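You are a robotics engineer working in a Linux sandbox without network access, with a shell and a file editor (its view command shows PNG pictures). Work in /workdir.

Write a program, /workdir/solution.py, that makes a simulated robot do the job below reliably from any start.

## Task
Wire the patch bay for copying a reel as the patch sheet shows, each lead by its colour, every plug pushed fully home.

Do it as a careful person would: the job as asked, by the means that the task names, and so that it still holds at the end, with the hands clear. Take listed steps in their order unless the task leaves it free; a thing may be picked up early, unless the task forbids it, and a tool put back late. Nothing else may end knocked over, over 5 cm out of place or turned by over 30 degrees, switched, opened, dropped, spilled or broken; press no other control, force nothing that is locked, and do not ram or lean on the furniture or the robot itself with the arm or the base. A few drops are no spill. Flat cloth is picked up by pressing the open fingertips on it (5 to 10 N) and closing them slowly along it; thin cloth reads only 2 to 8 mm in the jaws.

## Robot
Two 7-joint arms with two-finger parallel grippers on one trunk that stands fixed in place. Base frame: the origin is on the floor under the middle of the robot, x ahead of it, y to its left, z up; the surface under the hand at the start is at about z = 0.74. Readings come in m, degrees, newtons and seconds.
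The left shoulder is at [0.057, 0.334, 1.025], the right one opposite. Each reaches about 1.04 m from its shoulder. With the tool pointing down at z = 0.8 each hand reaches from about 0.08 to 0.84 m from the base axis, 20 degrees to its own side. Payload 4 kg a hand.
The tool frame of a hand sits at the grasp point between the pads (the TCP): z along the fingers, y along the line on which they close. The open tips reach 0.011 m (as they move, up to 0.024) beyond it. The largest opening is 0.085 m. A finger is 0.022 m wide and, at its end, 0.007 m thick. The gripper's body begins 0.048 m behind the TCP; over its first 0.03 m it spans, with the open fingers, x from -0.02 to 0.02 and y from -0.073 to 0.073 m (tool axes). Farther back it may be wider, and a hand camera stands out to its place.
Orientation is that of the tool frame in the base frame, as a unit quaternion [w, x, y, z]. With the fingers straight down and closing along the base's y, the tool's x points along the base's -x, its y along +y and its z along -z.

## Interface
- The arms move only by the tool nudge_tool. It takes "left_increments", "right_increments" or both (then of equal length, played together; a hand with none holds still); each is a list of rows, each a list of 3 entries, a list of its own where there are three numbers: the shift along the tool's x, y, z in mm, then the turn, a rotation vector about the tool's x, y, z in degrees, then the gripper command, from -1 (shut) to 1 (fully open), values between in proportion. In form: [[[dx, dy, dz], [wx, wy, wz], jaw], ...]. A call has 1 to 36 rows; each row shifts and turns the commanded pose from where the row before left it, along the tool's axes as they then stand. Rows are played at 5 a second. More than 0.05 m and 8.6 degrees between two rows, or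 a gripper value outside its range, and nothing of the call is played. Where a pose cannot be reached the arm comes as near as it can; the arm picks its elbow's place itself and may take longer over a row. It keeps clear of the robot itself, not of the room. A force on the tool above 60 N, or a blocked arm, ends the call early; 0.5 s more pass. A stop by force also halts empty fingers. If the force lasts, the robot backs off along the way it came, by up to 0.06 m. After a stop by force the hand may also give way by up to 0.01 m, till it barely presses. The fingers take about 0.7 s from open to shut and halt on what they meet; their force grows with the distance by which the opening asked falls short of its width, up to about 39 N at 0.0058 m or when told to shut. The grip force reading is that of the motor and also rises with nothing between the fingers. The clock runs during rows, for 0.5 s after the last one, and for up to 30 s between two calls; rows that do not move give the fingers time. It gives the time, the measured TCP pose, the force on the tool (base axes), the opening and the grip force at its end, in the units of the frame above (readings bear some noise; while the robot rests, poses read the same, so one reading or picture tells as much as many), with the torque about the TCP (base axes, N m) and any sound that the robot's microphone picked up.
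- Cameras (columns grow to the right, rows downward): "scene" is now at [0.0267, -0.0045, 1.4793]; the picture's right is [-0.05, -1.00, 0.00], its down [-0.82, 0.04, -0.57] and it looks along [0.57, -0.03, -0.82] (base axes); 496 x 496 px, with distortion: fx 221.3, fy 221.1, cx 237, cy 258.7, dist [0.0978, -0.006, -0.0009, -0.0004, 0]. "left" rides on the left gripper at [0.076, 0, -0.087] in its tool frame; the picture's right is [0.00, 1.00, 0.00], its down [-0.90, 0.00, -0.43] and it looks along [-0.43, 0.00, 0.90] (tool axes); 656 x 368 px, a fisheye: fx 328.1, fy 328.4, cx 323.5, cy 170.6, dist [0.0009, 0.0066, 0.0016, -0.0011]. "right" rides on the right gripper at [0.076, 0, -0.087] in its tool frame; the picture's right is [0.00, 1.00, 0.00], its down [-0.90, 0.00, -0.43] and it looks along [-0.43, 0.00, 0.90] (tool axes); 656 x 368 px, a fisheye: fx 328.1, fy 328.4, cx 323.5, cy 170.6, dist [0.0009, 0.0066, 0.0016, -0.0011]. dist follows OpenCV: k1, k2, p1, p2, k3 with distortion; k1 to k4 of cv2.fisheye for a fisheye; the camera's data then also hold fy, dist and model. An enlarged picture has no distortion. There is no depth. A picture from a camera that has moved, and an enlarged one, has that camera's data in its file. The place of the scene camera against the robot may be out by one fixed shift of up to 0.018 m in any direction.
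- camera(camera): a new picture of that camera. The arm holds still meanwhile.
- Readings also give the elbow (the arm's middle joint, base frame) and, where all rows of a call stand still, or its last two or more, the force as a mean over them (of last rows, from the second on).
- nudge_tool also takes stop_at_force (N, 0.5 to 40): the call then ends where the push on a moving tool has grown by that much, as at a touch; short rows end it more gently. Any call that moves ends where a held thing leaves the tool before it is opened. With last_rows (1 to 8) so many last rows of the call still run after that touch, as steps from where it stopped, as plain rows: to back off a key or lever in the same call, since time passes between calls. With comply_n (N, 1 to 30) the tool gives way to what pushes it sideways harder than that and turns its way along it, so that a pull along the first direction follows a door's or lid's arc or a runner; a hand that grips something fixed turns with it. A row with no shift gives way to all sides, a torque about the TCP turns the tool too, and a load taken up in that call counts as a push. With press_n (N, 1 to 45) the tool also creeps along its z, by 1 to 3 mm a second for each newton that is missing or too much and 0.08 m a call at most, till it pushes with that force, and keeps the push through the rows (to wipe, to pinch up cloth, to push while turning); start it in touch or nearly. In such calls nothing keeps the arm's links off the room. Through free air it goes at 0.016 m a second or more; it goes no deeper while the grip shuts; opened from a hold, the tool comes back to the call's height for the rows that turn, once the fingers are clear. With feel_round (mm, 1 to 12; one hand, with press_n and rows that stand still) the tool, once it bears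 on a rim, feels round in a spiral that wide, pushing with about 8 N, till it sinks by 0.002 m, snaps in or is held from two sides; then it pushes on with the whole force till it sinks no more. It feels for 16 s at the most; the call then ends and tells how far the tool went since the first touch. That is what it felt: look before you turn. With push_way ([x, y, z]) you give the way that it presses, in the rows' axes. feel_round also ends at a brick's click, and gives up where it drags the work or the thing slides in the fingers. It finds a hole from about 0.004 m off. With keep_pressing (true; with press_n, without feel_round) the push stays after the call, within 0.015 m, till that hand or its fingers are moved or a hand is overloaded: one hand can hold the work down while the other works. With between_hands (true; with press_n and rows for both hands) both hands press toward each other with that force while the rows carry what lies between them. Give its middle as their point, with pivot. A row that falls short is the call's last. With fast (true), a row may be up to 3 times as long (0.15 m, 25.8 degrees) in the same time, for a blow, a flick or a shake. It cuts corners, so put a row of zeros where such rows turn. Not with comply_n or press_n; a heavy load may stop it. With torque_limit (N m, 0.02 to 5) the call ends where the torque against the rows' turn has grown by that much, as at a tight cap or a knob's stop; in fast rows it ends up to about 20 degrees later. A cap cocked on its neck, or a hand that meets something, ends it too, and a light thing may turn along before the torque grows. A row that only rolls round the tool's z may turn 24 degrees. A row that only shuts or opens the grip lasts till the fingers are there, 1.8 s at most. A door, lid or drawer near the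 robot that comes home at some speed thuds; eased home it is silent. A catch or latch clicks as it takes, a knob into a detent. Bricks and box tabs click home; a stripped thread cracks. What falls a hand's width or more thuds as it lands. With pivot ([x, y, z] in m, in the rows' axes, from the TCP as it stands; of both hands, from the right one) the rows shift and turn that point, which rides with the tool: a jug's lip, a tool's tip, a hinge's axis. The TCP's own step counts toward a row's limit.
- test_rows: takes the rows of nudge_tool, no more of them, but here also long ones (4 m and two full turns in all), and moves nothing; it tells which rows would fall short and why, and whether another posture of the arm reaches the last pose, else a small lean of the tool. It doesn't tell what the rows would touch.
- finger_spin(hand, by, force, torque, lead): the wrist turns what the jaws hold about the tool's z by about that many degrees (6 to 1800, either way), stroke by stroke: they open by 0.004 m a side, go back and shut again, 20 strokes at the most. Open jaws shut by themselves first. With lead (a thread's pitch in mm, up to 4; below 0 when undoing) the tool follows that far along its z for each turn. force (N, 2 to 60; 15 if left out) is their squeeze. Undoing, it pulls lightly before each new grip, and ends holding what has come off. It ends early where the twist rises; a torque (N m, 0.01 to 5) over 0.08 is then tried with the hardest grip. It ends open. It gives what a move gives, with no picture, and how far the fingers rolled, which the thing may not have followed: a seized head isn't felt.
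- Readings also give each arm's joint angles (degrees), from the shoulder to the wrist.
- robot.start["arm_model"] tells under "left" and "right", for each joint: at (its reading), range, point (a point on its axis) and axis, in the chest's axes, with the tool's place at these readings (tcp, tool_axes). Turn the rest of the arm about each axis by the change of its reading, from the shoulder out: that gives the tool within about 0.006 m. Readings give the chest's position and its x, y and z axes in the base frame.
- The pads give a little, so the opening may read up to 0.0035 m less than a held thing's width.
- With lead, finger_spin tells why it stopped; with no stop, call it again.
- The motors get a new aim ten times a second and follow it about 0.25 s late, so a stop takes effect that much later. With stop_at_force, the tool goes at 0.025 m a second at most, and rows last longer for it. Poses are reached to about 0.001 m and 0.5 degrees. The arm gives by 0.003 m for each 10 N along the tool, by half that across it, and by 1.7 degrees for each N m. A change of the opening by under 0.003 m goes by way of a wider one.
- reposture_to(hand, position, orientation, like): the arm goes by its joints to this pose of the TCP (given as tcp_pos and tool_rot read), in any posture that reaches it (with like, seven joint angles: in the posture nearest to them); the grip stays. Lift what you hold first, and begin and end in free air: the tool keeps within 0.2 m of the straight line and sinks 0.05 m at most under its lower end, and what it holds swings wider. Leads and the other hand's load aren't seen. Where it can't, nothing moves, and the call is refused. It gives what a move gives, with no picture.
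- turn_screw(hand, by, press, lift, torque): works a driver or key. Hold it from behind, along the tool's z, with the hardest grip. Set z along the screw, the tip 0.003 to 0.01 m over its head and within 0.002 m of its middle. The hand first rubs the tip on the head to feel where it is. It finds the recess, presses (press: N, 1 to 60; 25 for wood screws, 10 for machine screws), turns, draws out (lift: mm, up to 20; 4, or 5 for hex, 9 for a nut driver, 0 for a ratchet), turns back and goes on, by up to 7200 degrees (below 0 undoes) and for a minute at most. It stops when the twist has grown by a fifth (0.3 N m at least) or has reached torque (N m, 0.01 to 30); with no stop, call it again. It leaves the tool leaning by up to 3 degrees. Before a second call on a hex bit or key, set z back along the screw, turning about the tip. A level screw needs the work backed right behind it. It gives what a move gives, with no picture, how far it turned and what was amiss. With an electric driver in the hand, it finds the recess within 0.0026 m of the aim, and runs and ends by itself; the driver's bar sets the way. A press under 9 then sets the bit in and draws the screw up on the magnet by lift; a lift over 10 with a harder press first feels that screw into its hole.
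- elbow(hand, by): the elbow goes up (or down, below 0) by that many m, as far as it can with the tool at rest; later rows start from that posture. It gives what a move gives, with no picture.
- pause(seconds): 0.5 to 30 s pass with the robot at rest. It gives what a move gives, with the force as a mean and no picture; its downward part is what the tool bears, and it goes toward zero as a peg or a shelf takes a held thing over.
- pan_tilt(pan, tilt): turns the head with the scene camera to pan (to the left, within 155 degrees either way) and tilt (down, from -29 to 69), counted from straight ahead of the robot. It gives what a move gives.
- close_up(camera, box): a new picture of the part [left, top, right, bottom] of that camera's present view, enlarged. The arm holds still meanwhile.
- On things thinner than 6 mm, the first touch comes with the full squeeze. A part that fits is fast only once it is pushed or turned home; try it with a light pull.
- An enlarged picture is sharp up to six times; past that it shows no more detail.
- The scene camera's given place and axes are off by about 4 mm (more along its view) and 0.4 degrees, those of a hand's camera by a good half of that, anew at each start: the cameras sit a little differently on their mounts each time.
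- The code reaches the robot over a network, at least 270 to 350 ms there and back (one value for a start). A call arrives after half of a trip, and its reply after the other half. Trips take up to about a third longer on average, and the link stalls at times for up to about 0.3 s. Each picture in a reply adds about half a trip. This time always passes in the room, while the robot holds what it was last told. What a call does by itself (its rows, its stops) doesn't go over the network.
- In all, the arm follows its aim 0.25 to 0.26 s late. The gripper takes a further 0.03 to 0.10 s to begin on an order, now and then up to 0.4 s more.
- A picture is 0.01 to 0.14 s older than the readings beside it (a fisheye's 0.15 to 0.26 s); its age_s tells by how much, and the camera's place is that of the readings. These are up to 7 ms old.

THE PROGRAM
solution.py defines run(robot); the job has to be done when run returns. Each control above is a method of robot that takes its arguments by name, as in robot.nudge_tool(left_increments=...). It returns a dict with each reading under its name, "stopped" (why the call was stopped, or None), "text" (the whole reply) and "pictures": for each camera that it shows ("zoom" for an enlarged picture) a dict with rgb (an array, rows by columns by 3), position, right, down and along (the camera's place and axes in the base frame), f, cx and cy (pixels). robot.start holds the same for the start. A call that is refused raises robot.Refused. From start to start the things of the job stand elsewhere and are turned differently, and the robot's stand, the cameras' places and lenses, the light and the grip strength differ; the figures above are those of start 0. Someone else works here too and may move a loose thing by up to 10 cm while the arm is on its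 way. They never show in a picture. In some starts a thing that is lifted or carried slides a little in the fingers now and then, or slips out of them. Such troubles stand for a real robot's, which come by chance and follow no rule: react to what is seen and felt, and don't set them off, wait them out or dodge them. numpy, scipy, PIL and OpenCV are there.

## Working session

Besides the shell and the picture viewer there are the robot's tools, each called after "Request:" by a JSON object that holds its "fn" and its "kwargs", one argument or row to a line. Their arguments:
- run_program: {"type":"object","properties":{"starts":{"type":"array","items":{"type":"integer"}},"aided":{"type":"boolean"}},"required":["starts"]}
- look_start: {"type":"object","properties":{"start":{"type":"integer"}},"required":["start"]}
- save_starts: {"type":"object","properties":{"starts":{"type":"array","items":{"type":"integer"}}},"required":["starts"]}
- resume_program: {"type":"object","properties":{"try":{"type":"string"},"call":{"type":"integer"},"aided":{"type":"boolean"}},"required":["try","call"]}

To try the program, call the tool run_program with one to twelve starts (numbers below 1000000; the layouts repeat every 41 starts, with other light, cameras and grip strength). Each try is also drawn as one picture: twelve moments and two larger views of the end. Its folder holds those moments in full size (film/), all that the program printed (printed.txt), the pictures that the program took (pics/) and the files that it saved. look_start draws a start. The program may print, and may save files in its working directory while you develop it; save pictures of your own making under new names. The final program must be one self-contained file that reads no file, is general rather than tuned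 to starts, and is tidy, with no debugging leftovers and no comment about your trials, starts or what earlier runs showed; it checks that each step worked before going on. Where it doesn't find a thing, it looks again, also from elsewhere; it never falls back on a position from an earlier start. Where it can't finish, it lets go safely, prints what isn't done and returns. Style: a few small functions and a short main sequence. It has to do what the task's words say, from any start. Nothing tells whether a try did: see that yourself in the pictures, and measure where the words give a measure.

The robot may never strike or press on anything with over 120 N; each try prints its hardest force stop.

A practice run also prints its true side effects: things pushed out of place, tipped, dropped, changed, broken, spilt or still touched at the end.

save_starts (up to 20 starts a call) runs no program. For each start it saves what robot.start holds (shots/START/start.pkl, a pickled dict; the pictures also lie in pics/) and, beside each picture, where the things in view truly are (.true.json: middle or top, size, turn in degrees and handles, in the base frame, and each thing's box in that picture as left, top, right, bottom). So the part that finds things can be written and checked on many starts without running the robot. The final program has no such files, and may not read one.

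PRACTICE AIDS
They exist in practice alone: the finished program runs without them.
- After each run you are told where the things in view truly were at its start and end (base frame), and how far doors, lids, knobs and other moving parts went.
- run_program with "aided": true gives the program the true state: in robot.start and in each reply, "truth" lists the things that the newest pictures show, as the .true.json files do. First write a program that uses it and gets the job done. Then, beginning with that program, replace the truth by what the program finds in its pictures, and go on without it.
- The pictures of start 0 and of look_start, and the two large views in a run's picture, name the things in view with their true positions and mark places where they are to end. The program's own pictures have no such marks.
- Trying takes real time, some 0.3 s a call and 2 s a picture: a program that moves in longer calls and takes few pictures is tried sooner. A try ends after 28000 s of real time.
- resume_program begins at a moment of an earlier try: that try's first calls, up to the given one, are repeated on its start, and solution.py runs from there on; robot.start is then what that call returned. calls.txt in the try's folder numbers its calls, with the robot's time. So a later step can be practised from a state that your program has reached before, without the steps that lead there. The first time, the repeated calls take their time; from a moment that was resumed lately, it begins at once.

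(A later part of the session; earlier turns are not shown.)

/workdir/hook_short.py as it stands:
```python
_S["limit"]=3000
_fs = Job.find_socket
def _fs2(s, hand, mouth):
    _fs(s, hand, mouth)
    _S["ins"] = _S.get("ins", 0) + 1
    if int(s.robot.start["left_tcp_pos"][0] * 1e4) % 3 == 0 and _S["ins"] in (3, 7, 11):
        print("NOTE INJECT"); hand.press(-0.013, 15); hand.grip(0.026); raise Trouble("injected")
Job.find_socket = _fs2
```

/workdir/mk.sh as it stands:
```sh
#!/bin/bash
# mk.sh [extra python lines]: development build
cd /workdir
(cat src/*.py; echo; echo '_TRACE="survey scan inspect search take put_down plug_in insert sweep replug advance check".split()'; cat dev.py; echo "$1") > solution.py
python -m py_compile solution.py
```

```bash
cd /workdir && cat src/b_vision.py src/d_plan.py
```

```text
# ---------------------------------------------------------------- pictures

class View:
    """An enlarged picture and the pose of its camera, corrected by a small shift and turn."""

    def __init__(self, picture, correction=np.zeros(6), grey=np.zeros(2)):
        self.picture, self.grey = picture, grey
        axes = np.column_stack([picture[k] for k in ("right", "down", "along")])
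        self.position = picture["position"] + axes @ correction[:3]
        self.axes = axes @ Rotation.from_rotvec(correction[3:]).as_matrix()
        self.f, self.middle = picture["f"], np.array([picture["cx"], picture["cy"]])

    def project(self, points):
        seen = (points - self.position) @ self.axes
        return self.middle + self.f * seen[..., :2] / np.maximum(seen[..., 2:], 1e-3)

    def at_height(self, pixel, z):
        ray = self.axes @ np.append((pixel - self.middle) / self.f, 1.0)
        return self.position + np.multiply.outer((z - self.position[2]) / ray[2], ray)

    def sample(self, image, points, outside=0.0):
        pixels = self.project(points)
        return map_coordinates(image, [pixels[..., 1], pixels[..., 0]], order=1, cval=outside)

    def tones(self, blur=0.8):
        """Log brightness and hue of each pixel."""
        rgb = cv2.GaussianBlur(self.picture["rgb"].astype(np.float32), (0, 0), blur)
        log = np.log(rgb + 4)
        return log.mean(axis=2), log[..., [0, 2]] - log[..., [1]] - self.grey

    def likeness(self, colour, scale):
        """How much each pixel looks like the lead of that colour, from 0 to 1; scale is
        the number of pixels to a metre where the lead is."""
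        brightness, hue = self.tones()
        if colour != "white":
            return hue_likeness(hue, colour).astype(np.float32)
        usual = cv2.medianBlur((40 * brightness).astype(np.uint8), min(int(0.08 * scale), 250) | 1) / 40
        rise = brightness - np.maximum(cv2.morphologyEx(brightness, cv2.MORPH_OPEN, disc(0.026 * scale)), usual)
        plain = np.clip(2.5 - np.linalg.norm(hue, axis=2) / 0.16, 0, 1)
        return (np.clip(rise / 0.2 - 0.35, 0, 1) * plain).astype(np.float32)


def disc(width):
    return cv2.getStructuringElement(cv2.MORPH_ELLIPSE, (int(width) | 1,) * 2)


def hue_likeness(hue, colour):
    x, y = np.array(HUES[colour]) / np.sum(np.square(HUES[colour]))
    along, across = hue @ [x, y], np.abs(hue @ [y, -x])
    return np.clip(2.2 * (np.minimum(along, 1.5) - 1.2 * across) - 0.5, 0, 1)


# ---------------------------------------------------------------- the bay

def find_bay(view, around, reach):
    """The place whose twelve socket rings fit the picture best, or None."""
    step = 0.001
    offsets = np.arange(-reach, reach, step)
    plane = around + np.stack(np.broadcast_arrays(offsets[:, None], offsets, 0), axis=-1)
    flat = view.sample(view.tones()[0], plane, outside=5.0).astype(np.float32)
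    radius = np.hypot(*np.mgrid[-16:17, -16:17]) * step
    ring, angle = (radius > 0.005) & (radius < 0.008), np.arctan2(*np.mgrid[-16:17, -16:17])
    contrasts = []
    for quarter in range(4):
        around_ring = ((radius > 0.0105) & (radius < 0.014)
                       & (np.cos(angle - quarter * np.pi / 2) > 0.7))
        contrasts.append(cv2.filter2D(flat, -1, ring / ring.sum() - around_ring / around_ring.sum()))
    ringlike = np.pad(np.clip(np.min(contrasts, axis=0), 0, 0.4), 140)
    n, best = len(offsets), (0.0, None)
    for turn in range(-40, 41):
        shifts = np.round(SOCKETS @ turn_z(turn).T / step).astype(int) + 140
        fit = sum(ringlike[i:i + n, j:j + n] for i, j, _ in shifts) / len(shifts)
        i, j = np.unravel_index(fit.argmax(), fit.shape)
        if fit[i, j] > best[0]:
            best = fit[i, j], Place(*plane[i, j], turn)
    return best[1] if best[0] > 0.2 else None


def table_grey(view, bay):
    """The hue that the grey table has in front of the bay."""
    hue = View(view.picture).tones()[1]
    points = bay.to_base(lattice(np.linspace(-0.17, -0.09, 9), np.linspace(-0.15, 0.15, 31), [-BAY_HEIGHT]))
    return np.array([np.nanmedian(view.sample(hue[..., k], points, np.nan)) for k in (0, 1)])


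def ring_pixel(view, brightness, centre):
    """The pixel at the middle of the socket ring near that point, or None."""
    spokes = direction(np.arange(0, 360, 7.5))
    terms = np.column_stack([spokes[:, :2], np.ones(len(spokes))])
    for span in (0.004, 0.002, 0.001):
        radii = RING + np.linspace(-span, span, 41)
        profiles = view.sample(brightness, centre + spokes[:, None] * radii[:, None], np.nan)
        if np.isnan(profiles).any():
            return None
        fall = -np.gradient(profiles, axis=1)
        weights = np.clip(fall - 0.5 * fall.max(axis=1, keepdims=True), 0, None) + 1e-9
        edge = weights @ radii / weights.sum(axis=1)
        good = np.ones(len(spokes), bool)
        for _ in range(4):
            circle = np.linalg.lstsq(terms[good], edge[good], rcond=None)[0]
            misfit = np.abs(terms @ circle - edge)
            good = misfit <= max(2.5 * np.median(misfit), 5e-5)
        centre = centre + [circle[0], circle[1], 0.0]
    if np.median(misfit) > 1.2e-4 or abs(circle[2] - RING) > 8e-4:
        return None
    return view.project(centre)


def ring_pixels(view, bay):
    """{socket number: pixel} for the rings that the picture shows."""
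    brightness = np.exp(view.tones()[0])
    found = {k: ring_pixel(view, brightness, p) for k, p in enumerate(bay.to_base(SOCKETS))}
    return {k: pixel for k, pixel in found.items() if pixel is not None}


def nearby_ring_pixels(view, bay):
    """The same for a bay that may be some millimetres from where the camera expects it."""
    shifts = lattice([0, -0.005, 0.005], [0, -0.005, 0.005], [0])
    return max((ring_pixels(view, Place(*bay.origin + shift, bay.turn)) for shift in shifts), key=len)


def looks_empty(view, socket, colour):
    """Whether the dark hole shows at that socket's place, or nothing of its plug's colour does."""
    brightness, hue = view.tones()
    hole, *ring = view.sample(brightness, np.vstack([socket, socket + 0.7 * RING * direction(np.arange(0, 360, 30))]))
    barrel = socket + lattice([0], [-0.004, 0, 0.004], np.linspace(0, 0.03, 8))
    return (np.percentile(ring, 25) - hole > 0.9
            or colour != "white" and view.sample(hue_likeness(hue, colour), barrel).mean() < 0.05)


def stands_high(view, socket):
    """Whether the socket's grey ring shows where the foot of a coloured plug would hide it."""
    brightness, hue = view.tones()
    x, y, _ = view.position - socket
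    spokes = direction(np.degrees(np.arctan2(y, x)) + np.arange(-75, 76, 15))
    foot, rim, panel = (view.sample(brightness, socket + radius * spokes) for radius in (0.0048, 0.0081, 0.011))
    plain = view.sample(np.linalg.norm(hue, axis=2), socket + 0.0048 * spokes) < 0.2
    return np.mean(plain & (foot > panel + 0.2) & (foot < np.minimum(panel + 1.1, rim + 0.3))) > 0.5


def fit_bay_and_camera(sightings, bay, spread):
    """The bay's place and the camera's correction that explain (picture, ring pixels) pairs.

    spread tells how far each of the ten unknowns may be from its first guess."""
    guess = np.r_[bay.origin, bay.turn, np.zeros(6)]

    def misfit(x):
        sockets = Place(*x[:4]).to_base(SOCKETS)
        parts = [View(picture, x[4:]).project(sockets[list(rings)]) - list(rings.values())
                 for picture, rings in sightings if rings]
        return np.r_[np.concatenate(parts).ravel() / 0.3, (x - guess) / spread]

    x = least_squares(misfit, guess, loss="soft_l1", x_scale=spread).x
    return Place(*x[:4]), x[4:]


# ---------------------------------------------------------------- the sheet

def on_sheet(sheet, right, up):
    """Points of the sheet's face, measured from the middle of its lower edge."""
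    lean = np.radians(SHEET_LEAN)
    right, up = np.broadcast_arrays(right, up)
    return sheet.to_base(np.stack([up * np.sin(lean), -right, up * np.cos(lean)], axis=-1))


def dark_quadrangles(view):
    """Corners (clockwise from the upper left) of large dark patches with a bright border."""
    brightness = view.tones()[0]
    paper = cv2.blur(cv2.dilate(brightness, np.ones((21, 21))), (15, 15))
    masks = [brightness < level for level in np.arange(5.3, 3.6, -0.12)]
    for mask in masks + [brightness < paper - drop for drop in (0.3, 0.5)]:
        mask = cv2.morphologyEx(mask.astype(np.uint8), cv2.MORPH_OPEN, np.ones((3, 3)))
        for outline in cv2.findContours(mask, cv2.RETR_LIST, cv2.CHAIN_APPROX_SIMPLE)[0]:
            if cv2.contourArea(outline) > 0.03 * mask.size:
                hull = cv2.convexHull(outline)
                corners = cv2.approxPolyDP(hull, 0.02 * cv2.arcLength(hull, True), True)[:, 0]
                if len(corners) == 4:
                    yield np.roll(corners, -corners.sum(axis=1).argmin(), axis=0).astype(np.float32)


def dot_colours(view, corners):
    """The colour of each of the diagram's twelve dots; None for an empty one."""
    brightness, hue = view.tones()
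    warp = cv2.getPerspectiveTransform(np.float32([[0, 0], [1, 0], [1, 1], [0, 1]]), corners)
    dots = np.float32([[0.154 * (column + 1), row] for row in (0.264, 0.736) for column in range(6)])
    pixels = np.round(cv2.perspectiveTransform(dots[None], warp)[0]).astype(int)
    panels = np.round(cv2.perspectiveTransform(dots[None] + np.float32([0.077, 0]), warp)[0])
    panel = np.median([brightness[int(v), int(u)] for u, v in panels[[0, 1, 2, 3, 4, 6, 7, 8, 9, 10]]])
    colours = []
    for u, v in pixels:
        patch = np.s_[v - 1:v + 2, u - 1:u + 2]
        likeness = {c: hue_likeness(hue[patch], c).mean() for c in HUES if c != "white"}
        likeness["white"] = 0.3 * (brightness[patch].mean() > panel + 0.15)
        colour = max(likeness, key=likeness.get)
        colours.append(colour if likeness[colour] > 0.25 else None)
    return colours


def read_sheet(view):
    """The sheet's place and {colour: (out socket, in socket)}, or None."""
    width, low, high = DIAGRAM
    right, up = np.array([-1, 1, 1, -1]) * width / 2, np.array([high, high, low, low])
    for corners in dark_quadrangles(view):
        guess = np.r_[view.at_height(corners.mean(axis=0), TABLE_Z + 0.16)[:2] - [0.1, 0], TABLE_Z, 0]
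        fit = least_squares(lambda x: np.r_[(view.project(on_sheet(Place(*x), right, up)) - corners).ravel(),
                                            (x[2] - TABLE_Z) / 0.001], guess)
        if np.abs(fit.fun).max() < 8:
            colours = dot_colours(view, corners)
            if all(colours[:6].count(c) == 1 and colours[6:].count(c) == 1 for c in HUES):
                return Place(*fit.x), {c: (colours.index(c), colours.index(c, 6)) for c in HUES}
    return None


# ---------------------------------------------------------------- loose plugs

def plug_pattern(white):
    """Points round a plug as (along, across, end, weight), with weights above zero where
    its colour belongs. Points at an end move outward when the plug is seen aslant."""
    half, side = BARREL / 2, BARREL_RADIUS
    groups = [
        (0.45, [(a, b, 0) for a in np.linspace(-0.012, 0.012, 5) for b in (0.002 - side, 0, side - 0.002)]),
        (0.25, [(e * (half - 0.002), b, e) for e in (-1, 1) for b in (-0.005, 0.005)]),
        (0.30, [(-half - a, 0, 0) for a in (0.006, 0.010, 0.015, 0.020)]),
        (-0.60, [(a, e * (side + 0.002), 0) for a in np.linspace(-0.012, 0.012, 4) for e in (-1, 1)]),
        (-0.30, [(-half - a, b, -1) for a in (0.003, 0.008) for b in (-0.0062, 0.0062)]),
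        (-0.30, [(half + a, b, 1) for a in (0.002, 0.007) for b in (-0.0052, 0.0052)]),
        (-0.15, [(half + PIN + a, 0, 0) for a in (0.004, 0.009)] if white
         else [(half + a, 0, 1) for a in (0.005, 0.012, 0.020)]),
    ]
    return np.array([(*point, weight / len(points)) for weight, points in groups for point in points]).T


class Search:
    """Looks for plugs of one colour in views of the place round a point."""

    def __init__(self, views, colour, point):
        self.views, self.pattern = views, plug_pattern(colour == "white")
        self.scales = [view.f / np.linalg.norm(point - view.position) for view in views]
        self.likeness = [cv2.GaussianBlur(view.likeness(colour, scale), (0, 0), 0.0008 * scale)
                         for view, scale in zip(views, self.scales)]

    def scores(self, centres, axes):
        """How well plugs at those centres and along those axes fit the views, up to 1."""
        along, across, end, weight = self.pattern
        total = 0.0
        for view, likeness in zip(self.views, self.likeness):
            ray = unit(centres - view.position)
            side = np.cross(axes, ray)
            slant = np.abs(np.sum(axes * ray, axis=-1)) / np.maximum(np.linalg.norm(side, axis=-1), 0.4)
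            bulge = end * np.sqrt(np.maximum(BARREL_RADIUS ** 2 - across ** 2, 0)) * slant[..., None]
            points = (centres[..., None, :] + (along + bulge)[..., None] * axes[..., None, :]
                      + across[:, None] * unit(side)[..., None, :])
            total = total + view.sample(likeness, points) @ weight
        return total / len(self.views)

    def thick_spots(self):
        """Pixels of the first view about a barrel's radius deep in patches no wider than two barrels."""
        radius = BARREL_RADIUS * self.scales[0]
        mask = cv2.morphologyEx((self.likeness[0] > 0.4).astype(np.uint8), cv2.MORPH_CLOSE, disc(0.5 * radius))
        depth = cv2.GaussianBlur(cv2.distanceTransform(mask, cv2.DIST_L2, 5) / radius, (0, 0), 0.6 * radius)
        fit = np.minimum(depth, 1.6 - depth) * (cv2.dilate(depth, np.ones((int(4 * radius),) * 2)) < 2)
        while fit.max() > 0.3:
            pixel = cv2.minMaxLoc(fit)[3]
            cv2.circle(fit, pixel, int(1.8 * radius), 0, cv2.FILLED)
            yield np.array(pixel)

    def refine(self, plug, free=False):
        """The best fit near that plug; its height and dip change only if they are free."""
        side = direction(plug.heading + 90)
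        changes = np.zeros((5, 6))
        changes[[0, 1, 3], [0, 1, 2]] = 0.002
        changes[[2, 4], 3:] = 0.1 * side, 0.15 * np.cross(plug.axis, side)
        changes = changes[:5 if free else 3]

        def changed(amounts):
            centre, axis = np.split(np.r_[plug.centre, plug.axis] + amounts @ changes, 2)
            return Plug(centre, unit(axis), float(self.scores(centre, unit(axis))))

        simplex = np.vstack([np.zeros(len(changes)), np.eye(len(changes))])
        return changed(minimize(lambda amounts: -changed(amounts).score, simplex[0], method="Nelder-Mead",
                                options={"initial_simplex": simplex, "xatol": 0.02, "fatol": 1e-4}).x)

    def plugs(self, heights, dips, least):
        """The plugs in sight at about those heights and dips, best first."""
        axes, found = direction(*np.meshgrid(np.arange(-180, 180, 12.0), dips)).reshape(-1, 3), []
        for pixel in self.thick_spots():
            spots = self.views[0].at_height(pixel, np.array(heights))
            seen = [view.sample(likeness, spots) for view, likeness in zip(self.views, self.likeness)]
            spots = spots[np.min(seen, axis=0) > 0.3]
            centres = spots[:, None, None] + np.array([-0.006, 0, 0.006])[:, None, None] * axes
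            scores = self.scores(centres, np.broadcast_to(axes, centres.shape))
            if scores.size and scores.max() > 0.3:
                i, j, k = np.unravel_index(scores.argmax(), scores.shape)
                found.append(self.refine(Plug(centres[i, j, k], axes[k], 0), free=len(heights) > 1))
        return distinct([plug for plug in found if plug.score > least])


def distinct(plugs):
    """The plugs, best first, without second sightings of the same one."""
    kept = []
    for plug in sorted(plugs, key=lambda plug: -plug.score):
        if all(np.linalg.norm(plug.centre - other.centre) > 0.013 for other in kept):
            kept.append(plug)
    return kept


def slit_offset(view, pose):
    """How far along the tool's y the dark slit between the shut pads shows."""
    across = np.arange(-0.005, 0.005, 0.0001)
    points = pose.position + lattice([0.011], across, np.linspace(0.0, 0.016, 9)) @ pose.axes.T
    profile = view.sample(view.tones()[0], points).reshape(len(across), -1).mean(axis=1)
    darkness = np.convolve(profile, np.repeat([1, -1, 1], [7, 14, 7]), "valid")
    return across[darkness.argmax() + 14] - 0.00005


# ---------------------------------------------------------------- grips

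class Hold(namedtuple("Hold", "tilt tip")):
    """How a plug lies in the hand: the hand's tilt against it, and its tip in the tool's axes."""

    @classmethod
    def usual(cls, tilt, along=ON_BARREL):
        """The hold near the pads' ends that the fingertips get when they touch the table."""
        sin, cos, sign = abs(np.sin(np.radians(tilt))), np.cos(np.radians(tilt)), np.sign(tilt)
        ahead = 0.024 * cos + 0.011 * sin - 0.010 - along + BARREL / 2 + PIN
        below = 0.024 * sin + 0.011 * abs(cos) - BARREL_RADIUS
        return cls(tilt, np.array([sign * (ahead * sin - below * cos), 0.0, ahead * cos + below * sin]))

    def pose(self, point, heading, dip, bank=0.0):
        """The hand's pose when the tip is at the point and the pin along direction(heading, dip)."""
        if self.tilt < 0:
            heading, dip = heading + 180, 180 - dip
        pose = Pose(point, heading, dip + self.tilt, bank)
        return pose.shifted(-pose.axes @ self.tip)


class Grip(namedtuple("Grip", "plug tilt along bank opening aside")):
    """A way to set the open fingers round a plug."""

    @property
    def hold(self):
        return Hold.usual(self.tilt, self.along)

    @property
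    def pose(self):
        pose = self.hold.pose(self.plug.tip, self.plug.heading, self.plug.dip, self.bank)
        return pose.shifted(self.aside * pose.axes[:, 1])


def plug_balls(plug):
    """A plug and the start of its cord as balls (x, y, z, radius)."""
    parts = [(a, BARREL_RADIUS) for a in np.linspace(-0.013, 0.013, 7)]
    parts += [(BARREL / 2 + a, PIN_RADIUS) for a in np.linspace(0.004, PIN - 0.003, 6)]
    parts += [(-BARREL / 2 - a, 0.004 if a < RELIEF else CORD_RADIUS) for a in np.arange(0.004, 0.03, 0.005)]
    along, radius = np.array(parts).T
    return np.column_stack([plug.centre + along[:, None] * plug.axis, radius])


def balls(points, radius):
    return np.column_stack([points.reshape(-1, 3), np.full(points.size // 3, radius)])


def bay_balls(bay):
    (front, back), (right, left) = BAY_OUTLINE
    inside = lattice(np.linspace(front + 0.004, back - 0.004, 16), np.linspace(right + 0.004, left - 0.004, 32),
                     np.linspace(0.006 - BAY_HEIGHT, -0.004, 5))
    return balls(bay.to_base(inside), 0.004)


def at_end(socket, side):
    """Whether the socket is the last of its row to the left (1) or the right (-1)."""
    return side * SOCKETS[socket][1] > 2 * COLUMN_GAP


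def comes_from_end(hold, socket):
    """A level hand cannot pass over the near row, so it comes to the far row from the bay's end."""
    return hold.tilt != SLANT and socket < 6


def clearance(pose, opening, obstacles):
    """The least distance between the hand and the balls."""
    pad = opening / 2
    boxes = np.array([[-0.011, pad, -0.013, 0.011, pad + 0.007, 0.024],      # pad
                      [-0.009, pad, -0.013, 0.009, pad + 0.013, 0.014],      # finger
                      [-0.015, pad, -0.024, 0.015, pad + 0.024, -0.012],     # knuckle
                      [-0.020, pad, -0.035, 0.020, pad + 0.036, -0.024],     # links
                      [-0.020, 0.0, -0.100, 0.020, 0.072, -0.035],           # body
                      [-0.055, 0.0, -0.122, 0.000, 0.020, -0.085],           # connector
                      [0.000, 0.0, -0.170, 0.100, 0.046, -0.084],            # cameras
                      [-0.048, 0.0, -0.360, 0.048, 0.048, -0.100]])          # wrist
    own = (obstacles[:, :3] - pose.position) @ pose.axes
    own[:, 1] = np.abs(own[:, 1])
    outside = np.maximum(boxes[:, None, :3] - own, own - boxes[:, None, 3:])
    return (np.linalg.norm(np.maximum(outside, 0), axis=2) - obstacles[:, 3]).min()


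def roomiest(grip, obstacles):
    """The room for the hand, and the grip, with the opening and shift that leave the most."""
    obstacles = np.vstack([obstacles, plug_balls(grip.plug)])
    jaws = [(0.022, 0.0), (0.020, 0.0), (0.020, 0.001), (0.020, -0.001)]
    if grip.along != ON_BARREL:
        jaws += [(0.020, 0.004), (0.020, -0.004), (0.015, 0.0), (0.015, 0.002), (0.015, -0.002)]
    grips = [grip._replace(opening=opening, aside=aside) for opening, aside in jaws]
    return max(((round(min(clearance(grip.pose, grip.opening, obstacles), 0.003), 4), grip) for grip in grips),
               key=lambda option: option[0])


def over(pose):
    """A pose well above this one, and nearer to the robot if this one is far off."""
    x, _, z = pose.position
    return pose.shifted([min(0.66 - x, 0.0), 0.0, np.clip(CLEAR_Z - z, 0.0, 0.13)])
```

```bash
cd /workdir && cat dev.py brs.sh br.sh lg.sh && ./mk.sh "$(cat hook_short.py)" && tail -5 solution.py
```

```text
# ================================================================ development hooks
import pickle as _pk, time as _tm, traceback as _tb, functools as _ft
np.set_printoptions(suppress=True, precision=4, linewidth=200)
_log = open("log.txt", "w"); _S = {"t": 0, "n": 0, "truth": None, "calls": 0, "tag": ""}
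def print(*a):
    _log.write(f"[{_S['calls']} {_S['t']:.0f}] " + " ".join(str(x) for x in a) + "\n"); _log.flush()
def _fmt(x):
    if isinstance(x, Plug): return f"P({x.centre} h{x.heading:.0f} d{x.dip:.0f} s{x.score:.2f}{_err(x)})"
    if isinstance(x, Grip): return f"G({_fmt(x.plug)} open {x.opening} tilt {x.tilt:.0f} along {x.along} bank {x.bank})"
    if isinstance(x, Target): return f"T({x.socket} h{x.heading:.0f})"
    if isinstance(x, Pose): return f"({x.position} h{x.heading:.0f} d{x.dip:.0f})"
    if isinstance(x, Hand): return x.side
    if isinstance(x, Place): return f"Place({x.origin} {x.turn:.2f})"
    if isinstance(x, (float, np.floating)): return f"{x:.4g}"
    if isinstance(x, (list, tuple)): return "[" + ", ".join(map(_fmt, x)) + "]"
    if isinstance(x, dict): return "{" + ", ".join(f"{k}: {_fmt(v)}" for k, v in x.items() if not (isinstance(v, list) and not v)) + "}"
    if isinstance(x, (Job, View)): return ""
    if isinstance(x, np.ndarray) and x.size > 12: return f"array{x.shape}"
    return str(x)
def _plugs():
    return np.array([t["centre"] for t in _S["truth"] or [] if t["name"] == "jack plug"]).reshape(-1, 3)
def _err(p):
    T = _plugs()
    if not len(T): return ""
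    e = p.centre + 0.009 * p.axis - T
    e = e[np.linalg.norm(e, axis=1).argmin()]
    return f" e{np.round(e * 1000).astype(int).tolist()}"
class _Robot:
    def __init__(s, r): s._r = r; s.start = r.start; s.Refused = r.Refused
    def __getattr__(s, n):
        f = getattr(s._r, n)
        def g(**k):
            _S["calls"] += 1
            try: r = f(**k)
            except s._r.Refused as e: print("REFUSED", n, e); raise
            _S["t"] = r.get("time_s", _S["t"])
            if r.get("pictures"): _S["truth"] = r.get("truth")
            if n == "test_rows" and "short" in r["text"]: print("  test:", len(next(iter(k.values()))), r["text"][:130])
            e = {a: v for a, v in r.items() if not a.startswith(("left", "right", "chest", "head", "text", "time_s", "pictures", "truth", "stopped", "every row", "stops so far")) and "joints allow" not in a}
            if n == "nudge_tool" and "out of reach" in r["text"]: print("  REACH", [l for l in r["text"].splitlines() if "out of reach" in l][0].replace("out of reach, approached as far as the arm can", "")[:110])
            if n not in ("close_up", "camera") and (e or (r.get("stopped") and (k.get("stop_at_force", 6) in (5, 6, 12) or "left the" in r["stopped"]))): print("  EXTRA", n, e, r.get("stopped"))
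            if n == "nudge_tool":
                h = "left" if "left_increments" in k else "right"
                if np.linalg.norm(r[h + "_force"]) > 4 and k.get("stop_at_force", 6) in (5, 6, 12) and _S["tag"] not in ("insert", "sweep"): print("  FORCE", h, r[h + "_force"], r[h + "_tcp_pos"])
            return r
        return g
def _trace(owner, name):
    f = getattr(owner, name) if not isinstance(owner, dict) else owner[name]
    @_ft.wraps(f)
    def g(*a, **k):
        t = _tm.process_time(); old = _S["tag"]; _S["tag"] = name
        print(">", name, _fmt([x for x in a if not isinstance(x, Job)]))
        try: r = f(*a, **k)
        except Trouble as e: print("!", name, e); raise
        finally: _S["tag"] = old
        if r is not None and name!="scan": print("<", name, _fmt(r), f"cpu {_tm.process_time() - t:.1f}")
        return r
    if isinstance(owner, dict): owner[name] = g
    else: setattr(owner, name, g)
for _n in list(vars(Job)):
    if _n in _TRACE: _trace(Job, _n)
_look = Camera.look
def _look2(s, point, radius):
    v = _look(s, point, radius); _S["n"] += 1
    name = f"{_S['n']:03d}_{_S['tag']}_{s.name[0]}"
    extra = {h.side: (h.pose().position, h.pose().axes) for h in _S.get("hands", [])}; extra['holds'] = {h.side: h.hold and tuple(h.hold) for h in _S.get("hands", [])}
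    _pk.dump(dict(v.picture, correction=s.correction, grey=s.grey, truth=_S["truth"], point=point, frames=extra), open(name + ".pkl", "wb"))
    print("  pic", name)
    return v
Camera.look = _look2
_hinit = Hand.__init__
def _hinit2(s, *a): _hinit(s, *a); _S.setdefault("hands", []).append(s)
Hand.__init__ = _hinit2
_grip = Hand.grip
def _grip2(s, o):
    _grip(s, o); w = s.read("gripper_width"); print("  grip", s.side, o, w, s.read("finger_force"), _fmt(s.pose()), s.read("force"), s.read("elbow"), np.round(s.read("joint angles")).astype(int)); return w
Hand.grip = _grip2
_cal = Job.calibrate
def _cal2(s, h, b): _cal(s, h, b); print("  cal", _fmt(h.bay), h.camera.correction, h.camera.grey, 'slit', round(h.offset*1000,1))
Job.calibrate = _cal2
_next = Job.next_lead
def _next2(s):
    c = _next(s)
    return c if _S["t"] < _S.get("limit", 1e9) else None
Job.next_lead = _next2
_run = run
def run(robot):
    try: _run(_Robot(robot))
    except Exception: print(_tb.format_exc()); raise
_move = Hand.move
def _move2(s, *p, **k):
    try: _move(s, *p, **k)
    except Trouble:
        print("  SHORT", s.side, _fmt(s.pose()), "for", _fmt(p[-1]), np.round(s.read("joint angles")).astype(int))
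        print("  TEXT", " ".join(l for l in s.reading["text"].splitlines() if not l.startswith(("left_", "right_", "chest", "head", "time_s")))[:500])
        raise
Hand.move = _move2
_move3 = Hand.move
def _move4(s, *p, **k):
    if not (_S.get("lay") and k.get("step") == 0.016 and len(p) > 5): return _move3(s, *p, **k)
    for part in (p[:3], p[3:4], p[4:7]):
        _move3(s, *part, **k); s.robot.camera(camera="scene"); T = _plugs()
        hang = s.pose().position - 0.08 * direction(s.pose().heading)
        T = T[np.argsort(np.linalg.norm((T - hang)[:, :2], axis=1))[:3]]
        print("  LAY", s.side[0], np.round(1000 * s.bay.to_own(hang)).astype(int), np.round(1000 * s.bay.to_own(T)).astype(int).tolist())
    if p[7:]: _move3(s, *p[7:], **k)
Hand.move = _move4
_opt = Job.options
def _opt2(s, *a):
    o = sorted(_opt(s, *a), key=lambda o: o[0])
    print("  options", [f"{c:.1f} {h.side[0]} t{g.tilt:.0f} a{g.along} b{g.bank} {k}" for c, h, g, k in o[:8]]); return o
Job.options = _opt2
_touch = Job.touch
def _touch2(s, hand, mouth, offset, *a):
    h = _touch(s, hand, mouth, offset, *a); print("peck", offset, round(1000 * h, 1), hand.read("force")); return h
Job.touch = _touch2
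_se = Job.socket_error
def _se2(s, *a):
    e = _se(s, *a); print("  rings", np.round(1000 * e, 1)); return e
Job.socket_error = _se2
_sn = Job.snaps
def _sn2(s, hand):
    r = _sn(s, hand); print("home", round(1000 * (hand.height() - s.bay.origin[2]), 1), hand.sounds); return r
Job.snaps = _sn2
_nu = Hand.nudge
def _nu2(s, shift):
    _nu(s, shift)
    if shift[2] < 0: print("  push", round(1000 * (s.height() - 0.79), 1), s.read("force"), s.sounds)
Hand.nudge = _nu2
_sw = Job.sweep
def _sw2(s, hand, mouth, socket, *a):
    hand.look(hand.bay.to_base(SOCKETS[socket]), 0.075); _sw(s, hand, mouth, socket, *a)
Job.sweep = _sw2
_le = Hand.lift_elbow
def _le2(s):
    a = s.read("elbow"); p = s.pose().position; _le(s)
    if a[2] < 1.15: print("  elbow", a, s.read("elbow"), np.round(1000 * (s.pose().position - p), 1), np.round(s.read("joint angles")).astype(int))
Hand.lift_elbow = _le2
_lk = looks_empty
def looks_empty(view, socket, colour):
    r = _lk(view, socket, colour)
    if r: print("NOTE EMPTY", colour, socket)
    return r
#!/bin/bash
# brief log without the uneventful leads
./br.sh $1 | grep -v -E '^@[0-9]+ t[0-9]+ \w+ \| @[0-9]+take [^|]*\| to [^|]*\| p[2345] home [0-9.]* snap \| @[0-9]+take [^|]*\| to [^|]*\| p[2345] home [0-9.]* snap( \| @[0-9]+ t[0-9]+ The bay is wired.)?$' | sed -E 's/ s0\.[0-9]+//g; s/ home [0-9.]+//g; s/put_down \| @[0-9]+ t[0-9]+ !! moved/MOVED/g; s/REACH (l|r)[a-z]* hand : row [0-9]+ \(row [0-9]+: (joint [0-9, ]*)[^|]*/REACH \2/g; s/ +/ /g' | cut -c1-${2:-1800}
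#!/bin/bash
# brief log
python - "$@" <<'P'
import sys,re
for run in sys.argv[1].split(','):
  pk=0; out=run; cur=None
  for l in open(f'/workdir/runs/{run}/log.txt'):
    m=re.match(r'\[(\d+) (\d+)\] +(.*)',l)
    if not m:
        if 'Error' in l: out+=' | '+l.strip()[:150]
        continue
    n,t,l=m.groups(); l=re.sub(r' +',' ',l); s=None
    if l.startswith('peck'): pk+=1; continue
    if l.startswith('> advance'):
        c=l[11:-1]
        if c!=cur: print(out); out=f'@{n} t{t} '+c; cur=c
        continue
    if l.startswith('> take'): s='@'+n+re.sub(r'> take \[(\w)\w+, G\(P\(\[[^]]*\] (h\S+) d(\S+) s(\S\S\S\S).* tilt (\S+) along (\S+) bank (\S+)\).*',r' take \1 \2 d\3 s\4 t\5 a\6 b\7 ',l).replace(' d0 ',' ').replace(' d-0 ',' ').replace(' a0.0 ',' ').replace(' b0 ',' ').strip()
    if l.startswith('> plug_in'): s=re.sub(r'.*T\((.*)\).*',r'to \1',l)
    if l.startswith(('> put_down','> sweep','> search','> replug','> check ')): s=l.split()[1]
    if l.startswith('home'): s=f'p{pk} '+re.sub(r'\[[^]]*\] ?','',l); pk=0
    if l.startswith(('Not done','Trying','Giving','Not plugged','The bay','FORCE','REFUSED','SHORT','REACH','FILLED','NOTE')): s=(f'p{pk} ' if pk else '')+f'@{n} t{t} '+re.sub(r'the \w+ plug had to be moved first','moved',l.replace('Not done: ','!! ').replace('Trying again: ','!! '))[:100]; pk=0
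    if l.startswith('EXTRA') and "{'heard': 'snap'}" not in l and '{} None' not in l: s=f'@{n} '+re.sub('; the commanded pose.*','',l[6:]).replace('nudge_tool','').replace('the force on the tool changed by as much as was asked','force')[:80]
    if l.startswith('NOTE'): s=l[5:]
    if s: out+=' | '+s
  print(out)
P
#!/bin/bash
# lg.sh RUN from to [width]
awk -F'[][ ]' -v a=$2 -v b=$3 '$2>=a && $2<=b' /workdir/runs/$1/log.txt | grep -v -e '  pic ' -e options | sed 's/  */ /g' | cut -c1-${4:-200}
    _fs(s, hand, mouth)
    _S["ins"] = _S.get("ins", 0) + 1
    if int(s.robot.start["left_tcp_pos"][0] * 1e4) % 3 == 0 and _S["ins"] in (3, 7, 11):
        print("NOTE INJECT"); hand.press(-0.013, 15); hand.grip(0.026); raise Trouble("injected")
Job.find_socket = _fs2
```

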